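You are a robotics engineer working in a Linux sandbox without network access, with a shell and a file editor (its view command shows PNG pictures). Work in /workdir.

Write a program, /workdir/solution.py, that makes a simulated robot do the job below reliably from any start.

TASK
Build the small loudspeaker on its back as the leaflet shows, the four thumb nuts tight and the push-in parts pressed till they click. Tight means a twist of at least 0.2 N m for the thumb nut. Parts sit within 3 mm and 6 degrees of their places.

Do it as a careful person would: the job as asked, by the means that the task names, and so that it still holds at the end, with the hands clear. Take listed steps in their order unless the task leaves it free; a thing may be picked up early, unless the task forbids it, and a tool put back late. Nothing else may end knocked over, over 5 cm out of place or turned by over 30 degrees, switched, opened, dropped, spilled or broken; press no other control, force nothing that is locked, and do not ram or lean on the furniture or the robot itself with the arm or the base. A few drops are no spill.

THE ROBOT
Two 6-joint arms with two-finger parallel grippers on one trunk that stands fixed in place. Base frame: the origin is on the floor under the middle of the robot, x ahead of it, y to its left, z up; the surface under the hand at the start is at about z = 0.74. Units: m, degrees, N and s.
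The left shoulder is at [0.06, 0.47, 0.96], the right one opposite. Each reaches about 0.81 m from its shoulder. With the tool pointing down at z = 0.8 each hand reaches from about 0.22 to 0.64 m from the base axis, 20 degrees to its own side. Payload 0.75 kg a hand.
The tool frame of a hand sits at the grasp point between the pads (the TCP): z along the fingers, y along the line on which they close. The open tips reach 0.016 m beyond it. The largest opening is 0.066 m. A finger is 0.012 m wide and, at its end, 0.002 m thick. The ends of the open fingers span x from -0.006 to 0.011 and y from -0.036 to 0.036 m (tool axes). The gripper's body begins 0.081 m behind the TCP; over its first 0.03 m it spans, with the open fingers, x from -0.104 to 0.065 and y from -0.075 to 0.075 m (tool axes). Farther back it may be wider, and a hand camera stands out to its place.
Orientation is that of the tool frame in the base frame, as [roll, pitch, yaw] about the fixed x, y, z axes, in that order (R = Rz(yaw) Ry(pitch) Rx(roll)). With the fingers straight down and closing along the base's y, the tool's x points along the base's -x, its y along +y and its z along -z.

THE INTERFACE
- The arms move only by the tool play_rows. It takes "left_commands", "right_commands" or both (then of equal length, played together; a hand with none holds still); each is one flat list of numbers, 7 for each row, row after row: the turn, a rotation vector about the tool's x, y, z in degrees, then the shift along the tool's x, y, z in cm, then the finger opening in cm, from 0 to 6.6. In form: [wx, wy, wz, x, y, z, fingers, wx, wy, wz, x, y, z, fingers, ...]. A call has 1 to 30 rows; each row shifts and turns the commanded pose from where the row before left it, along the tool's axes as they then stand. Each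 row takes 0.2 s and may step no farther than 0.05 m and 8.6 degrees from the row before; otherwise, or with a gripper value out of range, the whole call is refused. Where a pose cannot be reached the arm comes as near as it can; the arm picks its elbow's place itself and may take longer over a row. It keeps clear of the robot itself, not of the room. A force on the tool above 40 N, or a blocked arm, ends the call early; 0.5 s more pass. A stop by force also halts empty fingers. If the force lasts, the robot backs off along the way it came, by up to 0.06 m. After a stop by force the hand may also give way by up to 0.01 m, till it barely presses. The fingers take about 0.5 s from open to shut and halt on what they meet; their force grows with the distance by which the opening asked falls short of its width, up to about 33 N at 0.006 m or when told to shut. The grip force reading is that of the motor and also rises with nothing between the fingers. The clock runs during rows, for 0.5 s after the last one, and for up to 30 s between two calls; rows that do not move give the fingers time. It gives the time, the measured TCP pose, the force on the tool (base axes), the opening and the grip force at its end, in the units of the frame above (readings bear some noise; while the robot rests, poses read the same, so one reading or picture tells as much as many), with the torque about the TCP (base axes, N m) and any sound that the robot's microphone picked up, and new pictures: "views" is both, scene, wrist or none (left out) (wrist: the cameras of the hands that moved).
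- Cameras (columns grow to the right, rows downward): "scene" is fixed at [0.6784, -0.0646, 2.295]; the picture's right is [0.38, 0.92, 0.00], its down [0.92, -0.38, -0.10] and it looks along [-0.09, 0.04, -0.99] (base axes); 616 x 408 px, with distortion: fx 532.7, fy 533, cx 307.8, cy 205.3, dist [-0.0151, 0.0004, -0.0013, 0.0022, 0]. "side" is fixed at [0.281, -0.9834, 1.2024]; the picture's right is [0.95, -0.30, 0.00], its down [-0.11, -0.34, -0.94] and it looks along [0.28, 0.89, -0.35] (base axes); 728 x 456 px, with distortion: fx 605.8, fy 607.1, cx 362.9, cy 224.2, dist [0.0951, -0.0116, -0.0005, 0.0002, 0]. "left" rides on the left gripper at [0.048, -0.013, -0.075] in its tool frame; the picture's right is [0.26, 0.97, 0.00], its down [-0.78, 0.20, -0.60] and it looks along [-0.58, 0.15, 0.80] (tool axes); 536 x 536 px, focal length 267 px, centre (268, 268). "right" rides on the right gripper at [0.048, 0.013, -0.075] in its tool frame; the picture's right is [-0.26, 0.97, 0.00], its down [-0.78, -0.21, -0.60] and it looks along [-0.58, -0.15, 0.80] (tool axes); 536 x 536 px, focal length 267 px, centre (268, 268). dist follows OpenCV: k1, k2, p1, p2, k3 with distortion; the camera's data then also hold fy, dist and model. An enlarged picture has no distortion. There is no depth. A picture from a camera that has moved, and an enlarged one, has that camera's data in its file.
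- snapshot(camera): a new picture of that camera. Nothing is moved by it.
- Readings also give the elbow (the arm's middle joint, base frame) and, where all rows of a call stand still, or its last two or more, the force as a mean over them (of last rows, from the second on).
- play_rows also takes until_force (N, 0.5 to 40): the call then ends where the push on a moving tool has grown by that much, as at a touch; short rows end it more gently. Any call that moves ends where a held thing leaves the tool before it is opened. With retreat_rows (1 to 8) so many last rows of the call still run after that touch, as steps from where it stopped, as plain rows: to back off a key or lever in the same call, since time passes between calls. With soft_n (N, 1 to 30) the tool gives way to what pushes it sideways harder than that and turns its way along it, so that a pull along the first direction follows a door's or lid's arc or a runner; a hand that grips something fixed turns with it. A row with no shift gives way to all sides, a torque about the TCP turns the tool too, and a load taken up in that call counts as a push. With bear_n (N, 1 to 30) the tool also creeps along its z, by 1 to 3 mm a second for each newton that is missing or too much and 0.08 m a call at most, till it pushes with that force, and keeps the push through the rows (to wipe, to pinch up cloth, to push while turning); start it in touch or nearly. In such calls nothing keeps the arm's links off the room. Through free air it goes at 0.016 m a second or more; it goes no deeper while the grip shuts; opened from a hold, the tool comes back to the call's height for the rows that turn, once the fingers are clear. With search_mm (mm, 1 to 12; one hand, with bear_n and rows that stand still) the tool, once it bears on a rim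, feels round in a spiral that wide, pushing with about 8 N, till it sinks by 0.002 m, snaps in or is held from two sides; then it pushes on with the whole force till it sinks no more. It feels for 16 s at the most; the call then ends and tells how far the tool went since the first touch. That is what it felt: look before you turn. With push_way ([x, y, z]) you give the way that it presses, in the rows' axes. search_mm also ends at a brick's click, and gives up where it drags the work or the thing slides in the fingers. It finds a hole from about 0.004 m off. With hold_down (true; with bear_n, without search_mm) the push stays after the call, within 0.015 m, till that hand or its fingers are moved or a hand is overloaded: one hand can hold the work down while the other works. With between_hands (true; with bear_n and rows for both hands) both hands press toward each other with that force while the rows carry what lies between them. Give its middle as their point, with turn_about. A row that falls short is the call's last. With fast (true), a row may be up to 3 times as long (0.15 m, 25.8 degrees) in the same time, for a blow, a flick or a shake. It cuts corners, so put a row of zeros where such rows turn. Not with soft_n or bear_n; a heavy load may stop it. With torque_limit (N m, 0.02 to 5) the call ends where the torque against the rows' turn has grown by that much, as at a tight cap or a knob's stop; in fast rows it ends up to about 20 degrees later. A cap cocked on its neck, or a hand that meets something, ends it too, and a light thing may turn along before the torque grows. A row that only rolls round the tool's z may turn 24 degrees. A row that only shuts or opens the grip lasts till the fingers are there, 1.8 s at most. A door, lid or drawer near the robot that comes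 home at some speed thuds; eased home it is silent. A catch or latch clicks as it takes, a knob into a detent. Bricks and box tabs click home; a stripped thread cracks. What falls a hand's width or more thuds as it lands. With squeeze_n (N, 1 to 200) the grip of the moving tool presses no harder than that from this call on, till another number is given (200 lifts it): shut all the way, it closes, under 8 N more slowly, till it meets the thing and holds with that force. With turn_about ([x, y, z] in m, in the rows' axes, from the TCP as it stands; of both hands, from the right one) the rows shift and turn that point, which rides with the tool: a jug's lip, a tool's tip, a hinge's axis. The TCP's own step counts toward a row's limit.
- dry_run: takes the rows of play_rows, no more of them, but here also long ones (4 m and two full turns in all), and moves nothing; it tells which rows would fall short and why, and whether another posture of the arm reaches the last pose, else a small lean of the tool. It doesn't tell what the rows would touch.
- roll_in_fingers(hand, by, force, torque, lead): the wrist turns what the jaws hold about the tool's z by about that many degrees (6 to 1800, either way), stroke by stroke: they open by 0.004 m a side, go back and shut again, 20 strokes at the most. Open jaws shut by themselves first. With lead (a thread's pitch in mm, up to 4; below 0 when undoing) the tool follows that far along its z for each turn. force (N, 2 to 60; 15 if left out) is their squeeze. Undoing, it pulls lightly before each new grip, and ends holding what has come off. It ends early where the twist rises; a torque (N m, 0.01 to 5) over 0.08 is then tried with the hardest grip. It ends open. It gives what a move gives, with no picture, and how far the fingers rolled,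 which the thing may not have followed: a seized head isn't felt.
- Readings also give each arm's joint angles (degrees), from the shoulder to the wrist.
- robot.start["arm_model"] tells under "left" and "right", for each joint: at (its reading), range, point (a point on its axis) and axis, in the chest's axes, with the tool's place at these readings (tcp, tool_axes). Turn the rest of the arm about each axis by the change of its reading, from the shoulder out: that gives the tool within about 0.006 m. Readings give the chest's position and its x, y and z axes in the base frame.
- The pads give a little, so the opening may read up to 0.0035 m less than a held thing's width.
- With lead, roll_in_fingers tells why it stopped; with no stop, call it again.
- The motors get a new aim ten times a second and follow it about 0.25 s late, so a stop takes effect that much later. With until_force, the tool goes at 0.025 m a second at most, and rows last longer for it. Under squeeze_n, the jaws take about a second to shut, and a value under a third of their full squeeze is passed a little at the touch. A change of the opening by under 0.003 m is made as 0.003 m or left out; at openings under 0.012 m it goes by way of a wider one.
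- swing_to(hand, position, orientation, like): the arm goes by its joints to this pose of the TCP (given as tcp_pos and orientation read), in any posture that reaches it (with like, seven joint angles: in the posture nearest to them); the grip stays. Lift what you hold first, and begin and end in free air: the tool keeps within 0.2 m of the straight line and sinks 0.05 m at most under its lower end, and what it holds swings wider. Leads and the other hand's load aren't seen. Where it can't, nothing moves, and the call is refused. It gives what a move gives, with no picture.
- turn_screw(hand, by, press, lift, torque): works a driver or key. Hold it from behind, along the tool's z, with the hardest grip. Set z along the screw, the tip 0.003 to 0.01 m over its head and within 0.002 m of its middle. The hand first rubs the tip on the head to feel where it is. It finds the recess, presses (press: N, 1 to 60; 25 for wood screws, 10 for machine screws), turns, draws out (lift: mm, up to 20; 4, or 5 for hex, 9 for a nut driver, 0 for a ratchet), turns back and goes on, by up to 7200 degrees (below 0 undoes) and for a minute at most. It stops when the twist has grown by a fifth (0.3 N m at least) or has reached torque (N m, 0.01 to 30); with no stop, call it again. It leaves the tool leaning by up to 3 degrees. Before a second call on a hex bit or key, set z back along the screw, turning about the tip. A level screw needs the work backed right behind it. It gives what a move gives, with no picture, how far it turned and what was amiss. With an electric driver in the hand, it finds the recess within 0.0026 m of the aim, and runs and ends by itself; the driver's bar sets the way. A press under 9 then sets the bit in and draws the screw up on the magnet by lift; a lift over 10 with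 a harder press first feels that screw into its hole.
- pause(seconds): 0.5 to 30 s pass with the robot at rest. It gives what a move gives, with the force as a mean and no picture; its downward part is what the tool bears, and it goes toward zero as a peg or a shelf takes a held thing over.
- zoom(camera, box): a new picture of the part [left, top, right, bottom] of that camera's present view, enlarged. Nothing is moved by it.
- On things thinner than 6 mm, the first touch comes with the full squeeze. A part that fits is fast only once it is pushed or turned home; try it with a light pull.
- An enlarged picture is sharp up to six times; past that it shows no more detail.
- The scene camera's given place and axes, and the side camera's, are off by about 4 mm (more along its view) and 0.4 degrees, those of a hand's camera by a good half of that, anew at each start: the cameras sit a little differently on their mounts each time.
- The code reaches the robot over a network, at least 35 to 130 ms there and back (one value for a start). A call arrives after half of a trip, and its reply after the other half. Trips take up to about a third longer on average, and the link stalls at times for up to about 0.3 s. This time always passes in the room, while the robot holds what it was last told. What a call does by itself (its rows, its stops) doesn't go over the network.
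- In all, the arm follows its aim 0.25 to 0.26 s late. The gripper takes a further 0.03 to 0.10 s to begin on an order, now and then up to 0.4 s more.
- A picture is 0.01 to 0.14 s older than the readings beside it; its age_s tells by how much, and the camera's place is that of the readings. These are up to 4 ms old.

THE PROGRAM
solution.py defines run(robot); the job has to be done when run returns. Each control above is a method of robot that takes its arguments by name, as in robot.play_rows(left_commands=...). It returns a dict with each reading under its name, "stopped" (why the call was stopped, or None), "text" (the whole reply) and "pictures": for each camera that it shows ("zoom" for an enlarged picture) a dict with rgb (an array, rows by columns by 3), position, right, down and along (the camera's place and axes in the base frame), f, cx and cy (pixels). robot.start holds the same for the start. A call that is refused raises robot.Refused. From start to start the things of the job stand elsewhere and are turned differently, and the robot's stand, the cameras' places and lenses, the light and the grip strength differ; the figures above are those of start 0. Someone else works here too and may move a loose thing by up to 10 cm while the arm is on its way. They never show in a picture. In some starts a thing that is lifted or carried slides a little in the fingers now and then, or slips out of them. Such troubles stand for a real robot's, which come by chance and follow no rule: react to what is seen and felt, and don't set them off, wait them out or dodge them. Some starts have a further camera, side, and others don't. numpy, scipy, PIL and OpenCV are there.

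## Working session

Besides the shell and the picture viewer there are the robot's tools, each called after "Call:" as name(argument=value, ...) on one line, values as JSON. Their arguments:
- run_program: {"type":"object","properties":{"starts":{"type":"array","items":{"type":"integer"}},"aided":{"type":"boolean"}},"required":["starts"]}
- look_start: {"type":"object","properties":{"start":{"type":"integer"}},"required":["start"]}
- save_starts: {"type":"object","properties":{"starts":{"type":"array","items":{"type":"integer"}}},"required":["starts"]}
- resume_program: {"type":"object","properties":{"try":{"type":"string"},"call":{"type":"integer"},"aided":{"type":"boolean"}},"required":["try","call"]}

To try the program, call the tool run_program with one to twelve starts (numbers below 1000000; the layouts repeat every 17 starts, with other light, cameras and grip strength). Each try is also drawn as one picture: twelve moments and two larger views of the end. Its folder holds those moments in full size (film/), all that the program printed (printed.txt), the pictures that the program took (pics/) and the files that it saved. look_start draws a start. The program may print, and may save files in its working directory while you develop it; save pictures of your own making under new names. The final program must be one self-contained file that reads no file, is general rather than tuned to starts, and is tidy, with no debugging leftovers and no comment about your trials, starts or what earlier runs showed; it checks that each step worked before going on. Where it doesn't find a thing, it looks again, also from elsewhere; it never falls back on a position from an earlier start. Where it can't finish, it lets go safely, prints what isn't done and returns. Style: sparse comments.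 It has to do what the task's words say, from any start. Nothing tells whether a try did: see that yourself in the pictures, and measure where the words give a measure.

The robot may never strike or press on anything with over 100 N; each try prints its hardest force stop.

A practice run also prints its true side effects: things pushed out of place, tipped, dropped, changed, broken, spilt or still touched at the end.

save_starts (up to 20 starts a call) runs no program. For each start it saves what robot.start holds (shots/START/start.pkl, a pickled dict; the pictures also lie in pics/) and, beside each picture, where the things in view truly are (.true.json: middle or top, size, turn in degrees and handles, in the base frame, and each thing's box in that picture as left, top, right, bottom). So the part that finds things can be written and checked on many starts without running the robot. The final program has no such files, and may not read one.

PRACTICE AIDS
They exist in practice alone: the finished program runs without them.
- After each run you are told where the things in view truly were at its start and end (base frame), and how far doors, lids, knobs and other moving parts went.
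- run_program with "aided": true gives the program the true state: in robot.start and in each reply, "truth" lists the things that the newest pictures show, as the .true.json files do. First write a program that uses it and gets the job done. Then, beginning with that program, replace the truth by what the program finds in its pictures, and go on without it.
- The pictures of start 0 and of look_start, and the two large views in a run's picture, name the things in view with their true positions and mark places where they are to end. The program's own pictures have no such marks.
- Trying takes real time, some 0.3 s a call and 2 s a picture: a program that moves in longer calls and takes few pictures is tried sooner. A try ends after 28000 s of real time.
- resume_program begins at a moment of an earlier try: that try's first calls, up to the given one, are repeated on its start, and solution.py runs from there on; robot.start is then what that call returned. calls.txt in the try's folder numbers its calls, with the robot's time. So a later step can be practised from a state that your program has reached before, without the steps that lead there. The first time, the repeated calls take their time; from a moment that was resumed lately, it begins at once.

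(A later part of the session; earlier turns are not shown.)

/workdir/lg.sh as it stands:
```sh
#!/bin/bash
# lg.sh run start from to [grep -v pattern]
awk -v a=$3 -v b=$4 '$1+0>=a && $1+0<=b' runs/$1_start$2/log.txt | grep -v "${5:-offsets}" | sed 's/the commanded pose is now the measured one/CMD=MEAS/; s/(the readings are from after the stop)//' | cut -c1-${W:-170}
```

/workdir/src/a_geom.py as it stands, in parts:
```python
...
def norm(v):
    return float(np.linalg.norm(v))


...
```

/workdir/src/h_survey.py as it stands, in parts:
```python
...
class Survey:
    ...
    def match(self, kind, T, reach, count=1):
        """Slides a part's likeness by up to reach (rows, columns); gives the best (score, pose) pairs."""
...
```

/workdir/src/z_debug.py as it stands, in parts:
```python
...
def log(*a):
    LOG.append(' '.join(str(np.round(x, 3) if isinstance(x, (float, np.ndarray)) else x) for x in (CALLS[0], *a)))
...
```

```bash
cd /workdir && cat t31.py t43.py; python3 t31.py 034; python3 t43.py 034
```

```text
import glob,re,numpy as np,collections,sys
S=collections.defaultdict(list)
for d in sorted(glob.glob('runs/%s*'%sys.argv[1])):
    k=0;j=0;hi=[];last=None;out=[]
    for l in open(d+'/log.txt'):
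        w=l.split()
        if len(w)<2: continue
        if w[1]=='CHECKPOINT': k=0;hi=[]
        if w[1]=='err':
            v=[float(x) for x in re.findall(r'-?\d+\.\d*',l)]
            S[(k,j>0)].append(v); j+=1; hi.append(v[2])
        if w[1]=='STROKE': k+=1;j=0
        if w[1]=='TRUTH' and w[2]=='cabinet':
            v=np.array([float(x) for x in re.findall(r'-?\d+\.\d*',l)][:2])*1000
            if hi and last is not None: out.append('%.1f>%d'%(max(hi),np.linalg.norm(v-last)))
            last=v
    print(d,out)
np.set_printoptions(precision=1,suppress=True)
for k in sorted(S):
    A=np.array(S[k]); print(k,len(A),'err z',A[:,2].mean().round(1),A[:,2].std().round(1),A[:,2].min(),A[:,2].max(),'bias z',A[:,5].mean().round(1),'xy',np.hypot(A[:,0],A[:,1]).mean().round(1),np.hypot(A[:,0],A[:,1]).max().round(1))
import glob,re,numpy as np,sys
rows=[]
for d in sorted(glob.glob('runs/%s*'%sys.argv[1])):
    L=open(d+'/log.txt').read().splitlines(); calls={}
    for l in L:
        m=re.match(r'(\d+) call (\w) \S+ \[\s*(\S+)\s+(\S+)\s+([^\]]+)\]',l)
        if m: calls[int(m[1])]=(m[2],np.array([float(m[k]) for k in (3,4,5)]))
    k=0; out=[]
    for l in L:
        w=l.split()
        if len(w)<2: continue
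        if w[1]=='CHECKPOINT':
            if out: print(d[14:],side,'r%.0f'%r,' '.join(out))
            out=[]
        if w[1]=='err':
            v=[float(x) for x in re.findall(r'-?\d+\.\d*',l)]; c=int(w[0]); side,p=calls[c]; r=np.linalg.norm(p[:2]-(60,470 if side=='l' else -470))
            out.append('e%+.0f(b%+.0f)'%(v[2],v[5]))
        if w[1]=='STROKE':
            c=int(w[0]); out.append('[%+.0f]'%(calls[c][1][2]-calls[c-1][1][2]))
runs/034_start102 ['4.1>1', '6.0>2', '5.7>2', '0.6>2']
runs/034_start104 ['3.5>2', '4.8>1', '3.4>1', '6.0>2']
runs/034_start105 ['3.4>2', '8.2>2', '2.5>0', '2.6>1']
runs/034_start106 ['5.3>1', '7.5>45', '4.7>1', '5.6>1']
runs/034_start107 ['6.6>1', '7.3>38', '5.9>0', '5.3>1']
runs/034_start108 ['1.0>1']
runs/034_start109 ['4.6>2', '8.2>30', '7.7>0', '2.9>2']
runs/034_start110 ['3.8>1', '8.0>44', '5.3>1', '3.2>1']
runs/034_start114 ['0.4>1', '6.7>1', '5.4>0', '4.2>0']
runs/034_start117 ['2.1>2', '8.8>25', '6.7>1', '4.7>12']
runs/034_start86 ['7.8>2', '4.5>2', '4.7>1', '5.6>1']
runs/034_start94 ['7.5>1', '6.5>2', '2.4>0', '6.6>1']
(0, False) 46 err z 4.8 2.8 -3.988 8.773 bias z 0.0 xy 1.2 5.2
(0, True) 82 err z 4.1 1.8 -1.527 7.424 bias z 4.2 xy 1.6 5.2
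(1, False) 45 err z 0.3 1.7 -4.218 3.444 bias z 3.2 xy 1.4 4.1
(1, True) 6 err z -0.0 0.4 -0.616 0.518 bias z 5.4 xy 1.2 1.9
(2, False) 45 err z 0.0 1.3 -2.729 2.308 bias z 3.3 xy 1.0 2.7
(3, False) 45 err z -0.7 0.9 -2.294 1.342 bias z 3.3 xy 0.9 2.0
(4, False) 45 err z -1.0 0.9 -2.858 2.022 bias z 3.0 xy 0.7 2.0
(5, False) 45 err z -1.9 1.1 -5.699 0.131 bias z 2.6 xy 1.0 2.4
(5, True) 4 err z -4.0 0.9 -5.438 -3.305 bias z 2.2 xy 1.2 1.8
(6, False) 45 err z -1.9 1.0 -3.819 0.27 bias z 1.7 xy 0.9 1.7
(7, False) 45 err z -1.8 1.0 -3.677 0.415 bias z 1.0 xy 0.9 3.0
(7, True) 4 err z -4.6 2.5 -7.954 -1.04 bias z -3.1 xy 1.9 3.7
(8, False) 45 err z -1.7 1.0 -3.557 0.631 bias z 0.2 xy 0.8 1.8
(9, False) 6 err z -0.8 1.0 -2.546 0.582 bias z -2.9 xy 1.0 1.6
(10, False) 1 err z -0.6 0.0 -0.595 -0.595 bias z -9.2 xy 0.5 0.5
(11, False) 1 err z -3.0 0.0 -3.034 -3.034 bias z -9.4 xy 3.2 3.2
(11, True) 2 err z -3.3 0.1 -3.311 -3.211 bias z -11.3 xy 2.9 2.9
(12, False) 1 err z -2.4 0.0 -2.422 -2.422 bias z -12.0 xy 4.4 4.4
(12, True) 4 err z -2.4 0.1 -2.411 -2.295 bias z -12.0 xy 4.3 4.3
(13, False) 1 err z -2.2 0.0 -2.249 -2.249 bias z -12.0 xy 6.3 6.3
(13, True) 4 err z 3.2 0.8 2.07 4.016 bias z -9.7 xy 6.7 9.5
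(14, False) 1 err z 1.3 0.0 1.314 1.314 bias z -6.9 xy 1.6 1.6
(15, False) 1 err z 0.9 0.0 0.948 0.948 bias z -6.3 xy 1.3 1.3
(16, False) 1 err z 1.1 0.0 1.085 1.085 bias z -5.9 xy 0.2 0.2
(17, False) 1 err z 1.5 0.0 1.457 1.457 bias z -5.5 xy 0.8 0.8
(18, False) 1 err z 1.5 0.0 1.476 1.476 bias z -4.9 xy 0.6 0.6
(19, False) 1 err z 1.4 0.0 1.43 1.43 bias z -4.3 xy 1.2 1.2
(20, False) 1 err z 1.6 0.0 1.648 1.648 bias z -3.8 xy 0.9 0.9
(21, False) 1 err z 1.3 0.0 1.348 1.348 bias z -3.1 xy 0.4 0.4
(22, False) 1 err z 1.4 0.0 1.425 1.425 bias z -2.6 xy 0.5 0.5
(23, False) 1 err z 1.3 0.0 1.308 1.308 bias z -2.0 xy 1.0 1.0
(24, False) 1 err z 0.5 0.0 0.507 0.507 bias z -1.5 xy 0.5 0.5
(25, False) 1 err z 0.3 0.0 0.307 0.307 bias z -1.3 xy 0.3 0.3
(26, False) 1 err z -0.2 0.0 -0.206 -0.206 bias z -1.2 xy 0.2 0.2
(27, False) 1 err z -8.9 0.0 -8.887 -8.887 bias z 0.0 xy 0.5 0.5
(27, True) 4 err z -8.1 0.5 -8.889 -7.704 bias z -8.2 xy 2.3 2.3
(28, False) 1 err z -6.3 0.0 -6.308 -6.308 bias z -12.0 xy 2.0 2.0
(28, True) 4 err z -5.7 0.2 -5.861 -5.432 bias z -12.0 xy 3.0 4.1
(29, False) 1 err z 4.7 0.0 4.724 4.724 bias z -12.0 xy 4.6 4.6
(29, True) 4 err z 4.6 0.0 4.582 4.682 bias z -7.4 xy 6.0 6.1
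102 l r350 e+4(b+0) [+0] e+3(b+2) [+0] e+1(b+3) [-0] e+0(b+3) [+0] e-1(b+3) [+0] e-2(b+3) [-0] e-2(b+2) [-0] e-2(b+1) [+0] e-2(b+0) [-0]
102 r r502 e+6(b+0) e+6(b+2) e+4(b+5) [+0] e+0(b+6) [+0] e+1(b+6) [+1] e-2(b+6) [-0] e-1(b+5) [-1] e-6(b+5) e-5(b+2) e-4(b+0) [-0] e-2(b-1) [-0] e-1(b-2) [-0] e-1(b-2) [-0]
102 l r430 e+6(b+0) e+5(b+2) e+4(b+4) [+1] e+0(b+6) [+1] e-1(b+6) [-1] e-1(b+6) [-0] e-2(b+5) [-0] e-3(b+4) [-0] e-3(b+3) [-1] e-3(b+2) [+0] e-3(b+1) [+0]
102 r r435 e-4(b+0) e-2(b-2) e-1(b-2) [-1] e-0(b-3) [-1] e+0(b-3) [-1] e+1(b-3) [-1] e+0(b-2) [-1] e+0(b-2) [-0] e-0(b-2) [-0] e-1(b-2) [-0] e-1(b-3) [+0]
104 l r346 e+4(b+0) [-0] e+3(b+1) [-0] e+1(b+2) [+0] e-0(b+3) [+0] e-1(b+3) [-0] e-2(b+2) [-0] e-2(b+1) [-0] e-2(b+1) [+0] e-2(b-0) [-0]
104 r r515 e+5(b+0) e+5(b+2) e+4(b+4) [+0] e-0(b+6) [-0] e-2(b+5) [-0] e-2(b+5) [-2] e-2(b+4) [-2] e-1(b+3) [-0] e-1(b+3) [-0] e-1(b+2) [+0] e-1(b+2) [+0]
104 l r424 e+3(b+0) [-0] e+3(b+1) [-0] e+2(b+2) [-0] e+0(b+3) [-0] e-1(b+3) [+0] e-2(b+3) [-1] e-2(b+2) [-0] e-1(b+1) [+0] e-1(b+1) [+0]
104 r r446 e+6(b+0) e+6(b+2) e+5(b+5) e+4(b+6) e+3(b+6) [+0] e-0(b+6) [+0] e-1(b+6) [-0] e-2(b+5) [-1] e-2(b+5) [-1] e-2(b+4) [-0] e-2(b+3) [-0] e-2(b+2) [+0] e-2(b+2) [-0]
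105 l r359 e+3(b+0) [-0] e+3(b+1) [-0] e+2(b+2) [-0] e+0(b+3) [-0] e-1(b+3) [+0] e-2(b+3) [-0] e-2(b+2) [-1] e-2(b+1) [+0] e-1(b+0) [-0]
105 r r506 e+8(b+0) e+6(b+3) e+4(b+6) [+1] e-0(b+6) [+0] e-1(b+6) [-1] e-1(b+5) [-1] e-1(b+5) [-1] e-2(b+5) [-0] e-1(b+4) [-0] e-2(b+3) [-0] e-2(b+3) [-0]
105 l r442 e+3(b+0) [-0] e+2(b+1) [-0] e+1(b+2) [-0] e-0(b+2) [-0] e-1(b+2) [-0] e-1(b+1) [-1] e-1(b+1) [-1] e-0(b+1) [+0] e-0(b+1) [+0]
105 r r444 e+3(b+0) [-0] e+2(b+1) [-0] e+1(b+2) [-0] e+1(b+2) [-0] e-1(b+3) [+0] e-2(b+2) [-0] e-2(b+2) [-0] e-1(b+1) [+0] e-1(b+1) [+0]
106 l r361 e+5(b+0) e+4(b+2) e+3(b+4) [+0] e-1(b+5) [-1] e-1(b+5) [-0] e-1(b+4) [-1] e-1(b+4) [-1] e-3(b+3) [-1] e-3(b+2) [-0] e-3(b+1) [-0] e-2(b-0) [+0]
106 r r461 e+8(b+0) e+5(b+3) e+3(b+5) [+2] e-1(b+0) [-1] e+2(b-1) [-1] e+1(b+0) [-1] e+1(b+1) [-1] e-1(b+1) [-2] e-0(b+1) [-0] e-3(b+1) [-0] e-2(b-0) [+0] e-1(b-1) [-0]
106 l r490 e+5(b+0) e+5(b+2) e+2(b+4) [+0] e+1(b+4) [+0] e+1(b+5) [+1] e-0(b+5) [-1] e-3(b+5) [-2] e-3(b+4) [-0] e-2(b+3) [-0] e-2(b+2) [+0] e-2(b+1) [+0]
106 r r401 e+6(b+0) e+5(b+2) e+3(b+4) [+2] e-0(b+6) [+0] e-2(b+6) [-1] e-2(b+5) [-1] e-2(b+4) [-1] e-2(b+3) [-0] e-2(b+3) [-0] e-3(b+2) [+0] e-3(b+1) [-0]
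107 l r366 e+7(b+0) e+5(b+3) e+4(b+4) [+1] e-0(b+6) [+0] e-1(b+6) [-0] e-1(b+5) [-0] e-2(b+5) [-0] e-2(b+4) [-0] e-3(b+3) [-0] e-3(b+2) [-0] e-3(b+1) [-0]
107 r r504 e+7(b+0) e+6(b+3) e+2(b+5) [+2] e-0(b+0) [-0] e+2(b-0) [-1] e-0(b+1) [-3] e+2(b+1) [-0] e+0(b+1) [-1] e-1(b+2) [-0] e-3(b+1) [-0] e-3(b-0) [+0] e-2(b-1) [-1]
107 l r468 e+6(b+0) e+6(b+2) e+5(b+5) e+4(b+6) e+2(b+6) [+1] e-0(b+6) [-0] e-1(b+6) [-0] e-1(b+5) [-1] e-0(b+5) [-0] e-3(b+5) [-0] e-4(b+4) [-0] e-4(b+2) [-0] e-4(b+1) [-0]
107 r r418 e+5(b+0) e+5(b+2) e+5(b+4) e+3(b+6) e+2(b+6) [+1] e-2(b+6) e-0(b+5) e+0(b+5) [-1] e-0(b+5) [-1] e-0(b+5) [-1] e-1(b+5) [-0] e-3(b+5) [-0] e-3(b+4) [-0] e-3(b+2) [+0] e-4(b+1) [+0]
108 l r373 e+1(b+0) [-1] e+1(b+0) [-0] e+0(b+1) [-0] e-0(b+1) [-0] e-0(b+1) [-0] e-2(b+1) [-1] e-1(b+0) [-1] e-1(b-1) [+0] e-2(b-1) [-0]
108 r r483 e+8(b+0) e+7(b+3) e+4(b+6) [+2]
109 l r364 e+5(b+0) e+4(b+2) e+3(b+4) [+0] e+1(b+5) [+0] e-1(b+5) [+0] e-2(b+5) [-0] e-2(b+4) [-1] e-2(b+3) [-1] e-2(b+2) [-0] e-1(b+1) [+0] e-1(b+1) [+0]
109 r r437 e+8(b+0) e+7(b+3) e+5(b+6) e+3(b+6) e+2(b+6) [+1] e-4(b+0) [-1] e-3(b-2) [-0] e-1(b-3) [-1] e-1(b-3) [-0] e-1(b-4) [-1] e+0(b-4) [-0] e+0(b-4) [-1] e+1(b-4) [-0] e+1(b-3) [+0]
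109 l r472 e+8(b+0) e+7(b+3) e+5(b+6) e+3(b+6) e+2(b+6) [+0] e-0(b+6) [-0] e-1(b+6) [-0] e-1(b+6) [-1] e-1(b+5) [-1] e-2(b+5) [-0] e-2(b+4) [-0] e-2(b+4) [+0] e-2(b+3) [+0]
109 r r393 e+3(b+0) [-1] e+1(b+1) [-1] e+0(b+2) [-1] e-0(b+2) [-1] e-1(b+2) [-0] e-2(b+1) [-1] e-2(b+1) [-0] e-1(b-0) [-0] e-1(b-1) [-0] e-1(b-1) [+0]
110 l r348 e+4(b+0) [-0] e+3(b+2) [-0] e+1(b+3) [-0] e+0(b+3) [+0] e-1(b+3) [-0] e-2(b+3) [-0] e-1(b+2) [-0] e-1(b+2) [-0] e-1(b+1) [+0]
110 r r468 e+8(b+0) e+6(b+3) e+5(b+6) e+2(b+6) e+2(b+6) [+1] e-4(b+0) [-1] e-1(b-1) [-1] e-1(b-2) [-1] e-0(b-2) [-1] e-0(b-3) [-1] e+0(b-3) [-0] e+0(b-3) [-0] e+0(b-2) [+0] e+0(b-2) [+0]
110 l r477 e+5(b+0) e+4(b+2) e+3(b+4) [+0] e+0(b+5) [-0] e-1(b+5) [-0] e-1(b+5) [-0] e-2(b+4) [-1] e-2(b+3) [-1] e-1(b+2) [-0] e-1(b+2) [-0] e-1(b+1) [+0]
110 r r417 e+3(b+0) [-1] e+3(b+1) [-0] e+2(b+2) [-0] e+1(b+3) [-0] e-1(b+3) [-0] e-1(b+3) [-0] e-1(b+2) [-0] e-2(b+2) [+0] e-1(b+1) [-0]
114 l r363 e-2(b+0) [-1] e-1(b-1) [-1] e+0(b-1) [-1] e+0(b-1) [-1] e-0(b-1) [-1] e-0(b-1) [-0] e-2(b-1) [-1] e-1(b-2) [-0] e-1(b-2) [-0]
114 r r509 e+7(b+0) e+7(b+3) e+5(b+5) e+2(b+6) e+2(b+6) [+1] e+0(b+6) [-0] e+1(b+6) [-1] e+0(b+6) [-1] e-0(b+6) [-1] e-3(b+6) [+0] e-3(b+5) [-0] e-3(b+3) [+0] e-3(b+2) [-0]
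114 l r440 e+5(b+0) e+5(b+2) e+5(b+4) e+3(b+6) e+2(b+6) [+2] e-1(b+6) e+0(b+6) e+1(b+6) [+0] e-1(b+6) [-1] e-2(b+6) [-0] e-2(b+5) [-0] e-3(b+4) [-0] e-3(b+3) [-0] e-3(b+2) [+0] e-3(b+0) [-0]
114 r r442 e+4(b+0) [-1] e+2(b+2) [-1] e+2(b+3) [-1] e+0(b+4) [-0] e-0(b+4) [-1] e-2(b+4) [+0] e-3(b+3) [-0] e-2(b+2) [+0] e-2(b+1) [-0]
117 l r358 e+2(b+0) [+0] e+0(b+1) [-0] e-0(b+1) [-0] e-1(b+1) [-0] e-1(b+1) [-0] e-2(b+0) [-1] e-1(b-1) [-0] e-1(b-1) [-0] e-1(b-1) [-0]
117 r r477 e+9(b+0) e+7(b+4) e+4(b+6) [+2] e+1(b+0) [-1] e+1(b+0) [-0] e+0(b+1) [-0] e-0(b+1) [-1] e-2(b+1) [-0] e-2(b+0) [-1] e-1(b-0) [-0] e-1(b-1) [+0]
117 l r442 e+7(b+0) e+6(b+3) e+5(b+5) e+2(b+6) e+2(b+6) [+1] e-1(b+6) [+0] e-2(b+6) [-0] e-2(b+5) [-1] e-1(b+4) [-0] e-2(b+4) [-0] e-2(b+3) [-1] e-1(b+2) [+0] e-1(b+2) [+0]
117 r r421 e-3(b+0) [-0] e-2(b-1) [-1] e-2(b-2) [-1] e-1(b-3) [-0] e+0(b-3) [-0] e+0(b-3) [-0] e-0(b-3) [+0] e-1(b-3) e-1(b-4) e-8(b+0) e-6(b-3) e-4(b-5) [-0] e-3(b-7) [-0] e-3(b-8) [-1] e-1(b-9) [-0] e-3(b-9) e-3(b-11) e-3(b-12) [-0] e-2(b-12) e-2(b-12) e-2(b-12) e-2(b-12) e-2(b-12) [+0] e-2(b-12) e+4(b-12) e+4(b-10) e+3(b-9) e+2(b-8) [+0] e+1(b-7) [+0] e+1(b-6) [-0] e+1(b-6) [+0] e+1(b-6) [+0] e+1(b-5) [-0] e+1(b-4) [-0] e+2(b-4) [+0] e+1(b-3) [-0] e+1(b-3) [+0] e+1(b-2) [+0] e+1(b-1) [+0] e+0(b-1) [+0] e-0(b-1) [+0] e-9(b+0) e-9(b-4) e-8(b-7) e-8(b-10) e-8(b-12) [-0] e-6(b-12) e-6(b-12) e-6(b-12) e-6(b-12) e-5(b-12) [-0] e+5(b-12) e+5(b-10) e+5(b-8) e+5(b-6) e+5(b-5) [+1]
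86 r r486 e+8(b+0) e+7(b+3) e+4(b+6) [+1] e+2(b+6) [+0] e-0(b+6) [-0] e-0(b+6) [+0] e-2(b+6) [-0] e-1(b+5) [+0] e-2(b+5) [-0] e-2(b+4) [+0] e-2(b+3) [-0]
86 l r385 e+4(b+0) [-0] e+3(b+2) [+0] e+2(b+3) [+0] e+0(b+4) [+0] e-1(b+4) [+0] e-2(b+3) [-0] e-2(b+2) [-0] e-2(b+1) [+0] e-2(b+1) [-0]
86 r r410 e+5(b+0) e+4(b+2) e+3(b+4) [+1] e+1(b+5) [+0] e-2(b+5) [-0] e-2(b+4) [-0] e-2(b+4) [-1] e-2(b+3) [-0] e-2(b+2) [-1] e-2(b+1) [-0] e-2(b+0) [-0]
86 l r454 e+6(b+0) e+5(b+2) e+5(b+4) e+3(b+6) e+2(b+6) [+0] e-0(b+6) [+0] e-1(b+6) [-0] e-2(b+5) [-0] e-2(b+4) [-1] e-2(b+4) [-1] e-2(b+3) [-1] e-2(b+2) [+0] e-2(b+1) [+0]
94 r r495 e+7(b+0) e+7(b+3) e+4(b+6) [+0] e+1(b+6) [-0] e+1(b+6) [+0] e-1(b+6) [-1] e+0(b+5) [-0] e-5(b+5) e-3(b+4) e-3(b+2) [-1] e-3(b+1) [-1] e-2(b-0) [-0] e-0(b-1) [-0]
94 l r374 e+6(b+0) e+6(b+3) e+3(b+5) [+1] e-2(b+6) e-1(b+5) e-0(b+5) [-2] e+1(b+5) [+0] e-2(b+5) [-0] e-2(b+5) [-0] e-2(b+4) [+0] e-4(b+3) [-0] e-4(b+1) [-0] e-3(b+0) [-0]
94 r r427 e+2(b+0) [-1] e+2(b+1) [-0] e+1(b+2) [-1] e+0(b+2) [-1] e-0(b+2) [-1] e-2(b+2) [-0] e-2(b+1) [-1] e-2(b+0) [-0] e-2(b-1) [-0]
94 l r450 e+6(b+0) e+7(b+2) e+6(b+5) e+5(b+6) e+2(b+6) [+1] e-1(b+6) [-1] e-0(b+6) [-0] e-1(b+5) [-0] e-1(b+5) [-1] e-2(b+5) [-0] e-4(b+4) [-1] e-3(b+2) [-0] e-2(b+1) [-0]
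```

```bash
cd /workdir && W=200 ./lg.sh 034 106 292 317; echo; W=200 ./lg.sh 034 110 272 284
```

```text
292 fit 105 nut q 0.86 n 97 [-0.2 -0.2 0.1] [-1.2 0.8 -0.0]
292 hold nut [ 2.7  0.1 15.8] [-0.024 -0.004 -1.   ]
293 call r 458.9 [356.2 -81.8 879.4] 25.6 [-8.6, -10.6, -2.7] -0.04 -151.9
294 fit 106 nut q 0.77 n 99 [0.3 0.1 0.3] [0.5 -1.7 0.0]
294 hold nut [ 2.8  0.1 15.6] [-0.029 -0.007 -1.   ]
294 fit 107 baffle q 0.97 n 175 [0.7 0.3 0.3] [-0.0 -0.1 -0.2]
294 MISS nut [-2.9 -5.2 27.8] [-1.3 0.6 -0.2]
294 TRUTH nut [0.356, -0.076, 0.871] 63.0 3 [0.863, 0.879]
295 call r 461.3 [359.2 -77.1 851.8] 25.6 [1.9, 3.7, 4.2] -0.04 -152.5
295 descend miss [0.2 0.0 0.2] [-0.1 0.4 0.1] lead [-0.  -0.5  0.4 -0.3 -0.5 -0. ]
296 fit 108 nut q 0.97 n 100 [0.3 0.1 0.3] [0.4 -1.7 -0.0]
296 hold nut [ 2.8  0.1 15.6] [-0.028 -0.008 -1.   ]
296 fit 109 baffle q 0.97 n 167 [0.6 -0.2 0.6] [0.0 -0.0 -0.0]
296 MISS nut [-0.3 0.3 -0.0] [-0.3 0.4 0.0]
296 TRUTH nut [0.359, -0.07, 0.843] 63.0 2 [0.835, 0.851]
297 call r 462.7 [358.8 -77.2 845.5] 25.6 [3.1, 5.1, 12.0] -0.05 -152.5
297 FED nut 5.638
298 call r 466.7 [360.1 -78.1 840.2] 24.3 [9.5, 11.7, 7.9] 0.03 156.2
299 call r 467.7 [359.4 -78.4 840.2] 24.3 [-2.6, -3.4, -1.6] -0.05 156.3
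300 fit 110 nut q 0.79 n 102 [-0.5 -1.2 3.3] [-1.6 0.5 0.0]
300 hold nut [ 1.1 -0.3 12.6] [ 0.031 -0.    -1.   ]
300 fit 111 baffle q 0.69 n 167 [-0.2 -0.1 0.1] [0.0 0.1 -0.1]
300 fit 112 baffle q 0.7 n 167 [-0.2 -0.1 0.1] [0.0 0.1 -0.2]
300 fit 113 baffle q 0.7 n 167 [-0.2 -0.1 0.1] [0.0 0.1 -0.2]
300 MISS nut [-1.8 -1.0 3.9] [-1.4 3.5 51.1]
300 TRUTH nut [0.357, -0.071, 0.836] 100.0 0 [0.829, 0.843]
301 call r 472.9 [355.  -74.9 840. ] 39.7 [2.7, 8.8, -2.2] -0.09 -155.9
301 err [ 4.536 -2.467  7.527] bias [0. 0. 0.]
302 call r 474.5 [359.8 -78.9 842. ] 40.3 [-0.3, -0.9, -4.5] -0.02 -97.5
302 err [-0.43   2.962  5.493] bias [ 2.268 -1.233  3.011]
303 call r 476.1 [360.3 -78.6 844.1] 40.3 [-1.7, -1.8, -4.9] -0.01 -156.4
303 err [-0.874  1.203  3.429] bias [2.053 0.248 5.208]
304 call r 481.0 [361.9 -77.7 846. ] 0.0 [9.6, 12.4, -1.5] 0.07 155.9
304 STROKE 314 312.974 False -0.07 0.0
304 TROUBLE the fingers lost the nut ['Traceback (most recent call last):', '  File "solution.py", line 1950, in persist', '    return step(*args)', '  File "solution.py", line 1934, in install', '   
305 call r 482.0 [361.7 -77.8 845.9] 12.0 [6.0, 7.5, -2.6] 0.09 156.3
306 call r 483.2 [360.9 -78.4 878.6] 12.0 [-1.4, -0.9, -7.4] 0.01 156.3
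306 rise [-0.8 -0.8 -0.2] [0.1 0.1 -0.1]
307 call r 484.1 [360.4 -79.6 886.4] 12.0 [-0.5, -2.1, -7.0] 0.04 156.3
307 rise [-0.5 -1.2 0.2] [-0.0 -0.0 -0.0]
308 call r 486.9 [  64.6 -185.1  979.9] 12.0 [1.4, 11.2, 0.1] -0.02 1.4
314 fit 114 baffle q 0.04 n 374 [0.1 -0.1 -0.1] [-0.0 -0.0 -0.0]
314 fit 115 baffle q 0.2 n 378 [10.8 -4.4 -0.2] [-0.0 0.0 -2.6]
314 fit 116 baffle q 0.9 n 413 [7.8 -41.7 2.0] [0.1 0.2 -2.7]
314 cand woofer [0.461 0.488] [np.float64(1.38)]
314 found woofer [0.461 0.488 0.74 ] [ 0.001 -0.001  1.   ] 1.38
314 cand vent [0.383 0.415] [np.float64(1.31), np.float64(1.12)]
314 cand vent [0.369 0.263] [np.float64(0.94), np.float64(0.91)]
314 cand vent [0.381 0.44 ] [np.float64(0.7), np.float64(0.6)]
314 cand vent [0.345 0.277] [np.float64(0.77), np.float64(0.82)]
314 cand vent [0.375 0.339] [np.float64(0.65), np.float64(0.59)]
314 cand vent [0.357 0.291] [np.float64(0.78), np.float64(0.8)]
314 cand vent [0.354 0.282] [np.float64(1.39)]
314 cand vent [0.384 0.368] [np.float64(0.79)]
314 cand vent [0.384 0.366] [np.float64(0.79)]
314 cand vent [0.381 0.402] [np.float64(0.58)]
314 cand vent [0.344 0.294] [np.float64(0.74)]
314 found vent [0.354 0.282 0.74 ] [ 0. -0.  1.] 1.39
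314 found vent [0.383 0.415 0.753] [-0.243 -0.966  0.087] 1.31
314 cand tweeter [0.746 0.298] [np.float64(1.21)]
314 cand tweeter [ 0.753 -0.185] [np.float64(0.72)]
314 found tweeter [0.746 0.298 0.74 ] [-0. -0.  1.] 1.21
314 cand nut [ 0.583 -0.251] [np.float64(1.27)]
314 cand nut [ 0.473 -0.32 ] [np.float64(1.22)]
314 cand nut [ 0.884 -0.222] [np.float64(0.63)]
314 found nut [ 0.583 -0.251  0.74 ] [-0. -0.  1.] 1.27
314 found nut [ 0.473 -0.32   0.74 ] [-0. -0.  1.] 1.22
314 cand knob [ 0.304 -0.211] [np.float64(1.3)]
314 cand knob [ 0.889 -0.228] [np.float64(0.65)]
314 found knob [ 0.304 -0.211  0.74 ] [ 0. -0.  1.] 1.3
315 call r 494.0 [ 343.3 -138.5  903.6] 12.0 [-8.5, -9.9, -0.8] -0.04 1.3
316 fit 117 baffle q 0.88 n 189 [-1.0 -1.6 0.4] [0.0 -0.0 0.3]
316 fit 118 nut q 0.92 n 38 [-0.5 -0.2 3.1] [-1.9 -0.1 0.0]
316 fit 119 nut q 0.92 n 38 [-1.5 -0.6 -1.0] [-1.8 1.2 -0.0]
316 AT SEAT nut 0.921 [-0.5 -0.2 4.1] [-1.9 -0.1 0.0]
317 call r 495.5 [ 344.6 -138.7  903.3] 40.1 [-0.3, -1.2, -0.5] -0.01 1.3

272 call r 418.1 [354.8 -55.7 851.7] 25.7 [1.5, 3.2, 4.5] -0.07 -152.6
272 descend miss [-1.1 -0.1 -2.2] [0.2 -0.1 -0.1] lead [-0.1 -0.5  0.  -0.1 -0.1 -0. ]
273 fit 123 nut q 0.96 n 96 [0.2 0.1 -0.2] [0.7 -2.4 -0.0]
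273 hold nut [ 2.9  0.  17.9] [-0.047 -0.007 -0.999]
273 fit 124 baffle q 0.91 n 195 [-0.3 0.2 0.2] [0.1 0.0 -0.0]
273 MISS nut [-0.9 -0.2 -2.3] [0.2 -0.1 -0.2]
273 TRUTH nut [0.359, -0.067, 0.841] -104.0 2 [0.833, 0.848]
274 call r 419.3 [355.4 -55.6 848.4] 24.4 [3.3, 5.5, 8.2] -0.04 -152.6
274 FED nut 6.388
275 call r 422.9 [357.4 -57.7 846.4] 24.5 [2.9, 4.5, 9.8] 0.03 155.5
276 call r 423.8 [357.3 -57.7 846.5] 24.5 [-1.2, -1.1, 1.2] -0.02 155.8
277 fit 125 nut q 0.78 n 95 [0.1 0.6 0.2] [-0.2 0.1 0.0]
277 hold nut [ 3.4 -0.  17.5] [ 0.001 -0.001 -1.   ]
277 fit 126 baffle q 0.92 n 152 [-0.4 -0.4 0.2] [0.0 0.1 -0.2]
277 MISS nut [0.0 0.6 5.0] [0.5 2.8 51.1]
277 TRUTH nut [0.36, -0.066, 0.836] -39.0 0 [0.829, 0.843]
278 call r 427.9 [355.7 -54.5 840.4] 40.4 [5.2, 10.0, -2.1] -0.01 -156.7
278 err [ 1.408 -0.279  8.032] bias [0. 0. 0.]
279 call r 429.6 [358.9 -57.4 842.3] 39.9 [4.1, 1.9, -4.0] 0.09 -97.7
279 err [-1.633  2.679  6.17 ] bias [ 0.704 -0.14   3.213]
280 call r 431.2 [356.6 -56.2 843.6] 40.5 [1.3, 1.8, -4.1] -0.06 -156.2
280 err [0.644 1.371 4.781] bias [-0.113  1.2    5.681]
281 call r 432.7 [357.8 -54.7 846.9] 40.5 [1.8, 1.6, -2.0] -0.03 -97.4
281 err [-0.605 -0.089  1.554] bias [0.209 1.885 6.   ]
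282 call r 434.3 [357.1 -53.7 846.8] 40.5 [2.2, 3.6, -3.0] 0.03 -156.4
282 err [ 0.051 -1.118  1.633] bias [-0.093  1.841  6.   ]
283 call r 439.3 [357.2 -54.6 847.6] 0.0 [0.1, -0.1, -3.2] 0.0 156.4
283 STROKE 314 313.515 False -0.0 0.0
283 TROUBLE the fingers lost the nut ['Traceback (most recent call last):', '  File "solution.py", line 1950, in persist', '    return step(*args)', '  File "solution.py", line 1934, in install', '   
284 call r 440.2 [356.9 -53.  847.8] 12.0 [1.2, 1.2, -4.4] 0.02 156.9
```

```bash
cd /workdir && cat > t46.py <<'EOF'
import glob,re,numpy as np,sys
for d in sorted(glob.glob('runs/%s*'%sys.argv[1])):
    L=open(d+'/log.txt').read().splitlines(); calls={}
    for l in L:
        m=re.match(r'(\d+) call (\w) (\S+) \[\s*(\S+)\s+(\S+)\s+([^\]]+)\] (\S+) \[([^\]]+)\]',l)
        if m: calls[int(m[1])]=(m[2],np.array([float(m[k]) for k in (4,5,6)]),float(m[3]),eval(m[8]))
    for i,l in enumerate(L):
        if ' FED nut' in l:
            c=int(l.split()[0]); e=[x for x in L[i:i+30] if x.split()[1:2]==['err']][:1]
            if not e or int(e[0].split()[0])>c+5: continue
            ce=int(e[0].split()[0]); v=[float(x) for x in re.findall(r'-?\d+\.\d*',e[0])]
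            side,p=calls[ce][:2]; sh=np.array([60,470 if side=='l' else -470]); r=np.linalg.norm(p[:2]-sh); u=(p[:2]-sh)/r
            zt=p[2]+v[2]; rt=r+u@v[:2]
            print(d[14:].ljust(4),side,'r%.0f'%r,'z-target:',' '.join('%5.1f'%(calls[k][1][2]-zt) for k in range(c-2,ce+1) if k in calls),'| radial',' '.join('%5.1f'%(np.linalg.norm(calls[k][1][:2]-sh)-rt) for k in range(c-2,ce+1) if k in calls),'| Fz',[calls[k][3][2] for k in range(c,ce+1) if k in calls])
EOF
python3 t46.py 034
```

```text
102  l r348 z-target:   7.1  -2.6  -4.9  -4.8  -4.1 | radial  -1.6  -1.2  -1.3  -1.3   1.1 | Fz [12.6, 8.1, -1.3, -3.6]
102  r r500 z-target:   5.0  -0.9  -2.3  -2.4  -6.0 | radial   1.1   1.2   0.7   0.7   0.2 | Fz [10.0, 9.7, -0.5, -3.5]
102  l r427 z-target:   5.2  -2.3  -6.7  -6.6  -5.7 | radial  -2.0  -2.3  -3.1  -3.1   0.2 | Fz [11.3, 4.8, -3.1, -3.2]
102  r r436 z-target:   6.1  -0.5  -3.5  -3.6   4.0 | radial   1.4   1.9   1.8   1.5   3.0 | Fz [11.8, 5.2, -6.5, 1.9]
104  l r345 z-target:   4.1  -2.5  -3.8  -3.7  -3.5 | radial  -1.0  -1.8  -1.5  -1.5   0.8 | Fz [7.4, 10.3, 0.9, -3.6]
104  r r516 z-target:   7.8  -1.4  -3.1  -3.1  -4.8 | radial  -1.1  -0.6  -0.4  -0.5  -0.0 | Fz [12.6, 11.4, 1.8, 0.5]
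104  l r424 z-target:   4.5  -1.5  -4.0  -3.8  -3.4 | radial  -4.4  -4.3  -4.1  -4.1  -0.1 | Fz [13.2, 13.2, -1.7, -3.5]
104  r r446 z-target:   5.0  -0.9  -3.6  -3.5  -6.0 | radial  -0.4  -0.6  -0.5  -0.5  -0.1 | Fz [12.7, 11.9, -0.1, -2.9]
105  l r359 z-target:   4.9   0.1  -2.1  -2.0  -3.4 | radial  -2.0  -1.9  -2.1  -2.1   1.2 | Fz [14.0, 13.9, -0.3, -2.2]
105  r r505 z-target:   8.0  -0.4  -2.8  -2.7  -8.2 | radial  -0.9  -0.9  -0.8  -0.9  -1.4 | Fz [12.7, 11.1, 5.8, -2.0]
105  l r442 z-target:   6.3  -1.1  -2.9  -2.7  -2.5 | radial  -4.1  -4.4  -4.8  -5.0  -0.7 | Fz [13.3, 11.5, -3.7, -0.7]
105  r r444 z-target:   5.3  -1.0  -2.6  -2.5  -2.6 | radial  -1.6  -1.9  -1.9  -1.9   0.7 | Fz [12.6, 11.4, -0.3, 0.4]
106  l r361 z-target:   3.2  -2.6  -6.0  -5.9  -5.3 | radial  -1.1  -1.5  -2.1  -2.3   1.0 | Fz [11.2, 9.0, -7.6, -4.0]
106  r r493 z-target:   4.3  -2.0  -7.3  -7.3  -7.5 | radial   0.0  -0.3  -0.2  -0.9  -0.7 | Fz [12.0, 7.9, -1.6, -2.2]
106  l r488 z-target:   7.3   0.2  -1.7  -1.6  -4.7 | radial  -1.6  -2.2  -1.9  -2.1   0.4 | Fz [12.5, 7.7, -0.4, -0.8]
106  r r397 z-target:   5.8  -1.0  -5.9  -6.1  -5.6 | radial  -0.7  -1.1  -1.5  -1.6  -0.7 | Fz [12.6, 8.2, -2.0, -4.5]
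107  l r363 z-target:   3.6  -3.0  -5.1  -5.1  -6.6 | radial  -0.3  -0.0  -0.9  -0.9   0.4 | Fz [14.2, 11.8, 0.6, -5.0]
107  r r498 z-target:   3.7  -3.5  -6.0  -6.0  -7.3 | radial  -0.8  -0.2   0.5   0.4  -1.1 | Fz [10.7, 9.4, -2.4, -0.5]
107  l r465 z-target:   6.5  -0.5  -1.9  -1.9  -5.9 | radial   0.8   0.6   0.6   0.6   0.6 | Fz [13.5, 9.2, -0.5, -0.9]
107  r r417 z-target:   6.8   0.6  -3.4  -3.4  -5.3 | radial  -0.4  -0.4  -0.4  -0.3   0.6 | Fz [13.7, 7.0, -2.1, -3.6]
108  l r373 z-target:   3.5  -2.4  -4.9  -4.8  -1.0 | radial  -0.9  -0.7  -0.7  -0.8   1.5 | Fz [13.2, 10.4, -2.5, -1.3]
108  r r483 z-target:   5.9  -1.4  -3.8  -3.8  -7.5 | radial  -0.9  -0.8  -1.2  -1.3  -0.3 | Fz [9.0, 8.6, 1.5, -0.4]
109  l r364 z-target:   5.0  -1.0  -3.4  -3.4  -4.6 | radial  -1.5  -2.1  -2.4  -2.4   0.0 | Fz [15.2, 11.9, -0.8, -3.2]
109  r r484 z-target:   4.5  -0.2  -6.7  -6.6  -8.2 | radial  -1.4  -1.0  -2.3  -2.8  -0.5 | Fz [12.1, 6.4, -3.7, -4.3]
109  l r471 z-target:   3.5  -2.1  -6.8  -6.8  -7.7 | radial  -1.3  -1.6  -1.8  -1.8  -1.1 | Fz [13.5, 9.2, -0.8, -2.6]
109  r r393 z-target:   6.2  -1.1  -2.6  -2.6  -2.9 | radial  -0.4  -0.9  -1.3  -1.4   0.0 | Fz [14.0, 12.9, -2.0, -2.7]
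110  l r348 z-target:   2.8  -2.1  -4.1  -4.1  -3.8 | radial  -2.2  -1.8  -2.2  -2.2   0.3 | Fz [13.3, 7.3, -6.5, -2.8]
110  r r510 z-target:   3.3  -0.0  -2.0  -1.9  -8.0 | radial  -2.1  -1.7  -2.2  -2.3  -0.6 | Fz [8.2, 9.8, 1.2, -2.1]
110  l r477 z-target:   5.6  -1.8  -4.6  -4.6  -5.3 | radial  -4.1  -4.5  -4.2  -4.2  -1.0 | Fz [10.0, 9.0, 1.9, -2.6]
110  r r418 z-target:   5.0  -1.5  -3.1  -3.1  -3.2 | radial  -1.4  -0.9  -1.4  -1.5   0.9 | Fz [11.0, 10.1, -3.9, -0.7]
114  l r363 z-target:   8.0   1.9  -0.0  -0.0   1.7 | radial  -0.2  -0.2  -0.7  -0.7   2.4 | Fz [13.1, 11.8, -2.6, 0.5]
114  r r505 z-target:   5.7   0.3  -2.1  -2.1  -6.7 | radial  -1.1  -1.4  -1.3  -1.3  -0.0 | Fz [14.5, 11.4, 1.0, -1.5]
114  l r437 z-target:   4.5  -2.7  -6.9  -6.8  -5.4 | radial  -1.5  -2.0  -3.4  -3.6   0.2 | Fz [11.9, 9.3, -4.1, -2.7]
114  r r440 z-target:   5.8  -1.3  -3.1  -3.1  -4.2 | radial   0.3  -0.4  -0.3  -0.5   1.1 | Fz [10.5, 9.1, -5.9, -1.5]
117  l r356 z-target:   4.1  -2.2  -4.0  -4.0  -2.1 | radial  -4.0  -4.3  -4.7  -4.8  -1.2 | Fz [14.1, 10.5, -4.0, -3.6]
117  r r516 z-target:   5.9   0.3  -2.2  -2.0  -8.8 | radial  -1.6  -1.2  -1.5  -1.7  -1.7 | Fz [13.7, 10.3, 1.9, -4.1]
117  l r443 z-target:   5.8  -1.0  -3.7  -3.4  -6.7 | radial  -1.7  -1.9  -0.9  -2.1   0.0 | Fz [9.6, 9.0, -4.0, -2.1]
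117  r r435 z-target:   5.5   0.1  -1.8  -1.7   3.1 | radial  -1.2  -0.7  -0.6  -0.8   1.1 | Fz [12.8, 11.2, -4.2, -0.1]
86   r r485 z-target:   4.5  -1.8  -6.3  -6.2  -7.8 | radial  -1.9  -1.3  -3.0  -3.1  -0.9 | Fz [12.0, 5.5, -1.1, -3.2]
86   l r385 z-target:   4.3  -2.1  -4.0  -4.0  -4.5 | radial  -1.5  -1.1  -1.0  -1.2   0.6 | Fz [14.7, 10.1, -5.6, -2.9]
86   r r408 z-target:   7.1  -2.1  -5.3  -5.3  -4.7 | radial  -1.7  -1.5  -1.3  -1.4  -0.7 | Fz [10.5, 8.2, -1.1, -2.6]
86   l r453 z-target:   6.5   0.8  -1.6  -1.4  -5.6 | radial  -2.4  -2.8  -3.1  -3.3  -0.2 | Fz [12.4, 12.0, -3.4, -3.3]
94   r r493 z-target:   5.7  -1.9  -5.0  -4.9  -7.5 | radial  -2.0  -1.7  -1.2  -1.2  -0.3 | Fz [11.4, 8.3, -3.0, -1.8]
94   l r369 z-target:   4.1  -2.5  -8.0  -8.0  -6.5 | radial  -3.5  -3.0  -3.5  -3.7  -1.5 | Fz [12.2, 7.2, -1.1, -3.6]
94   r r426 z-target:   4.6  -1.7  -3.5  -3.4  -1.7 | radial  -1.7  -1.1  -1.4  -1.4   1.4 | Fz [10.9, 10.8, -4.1, -1.1]
94   l r448 z-target:   4.1  -1.8  -5.1  -5.0  -6.2 | radial  -1.0  -0.8  -0.8  -0.8   1.2 | Fz [7.6, 9.4, -6.1, -4.0]
```

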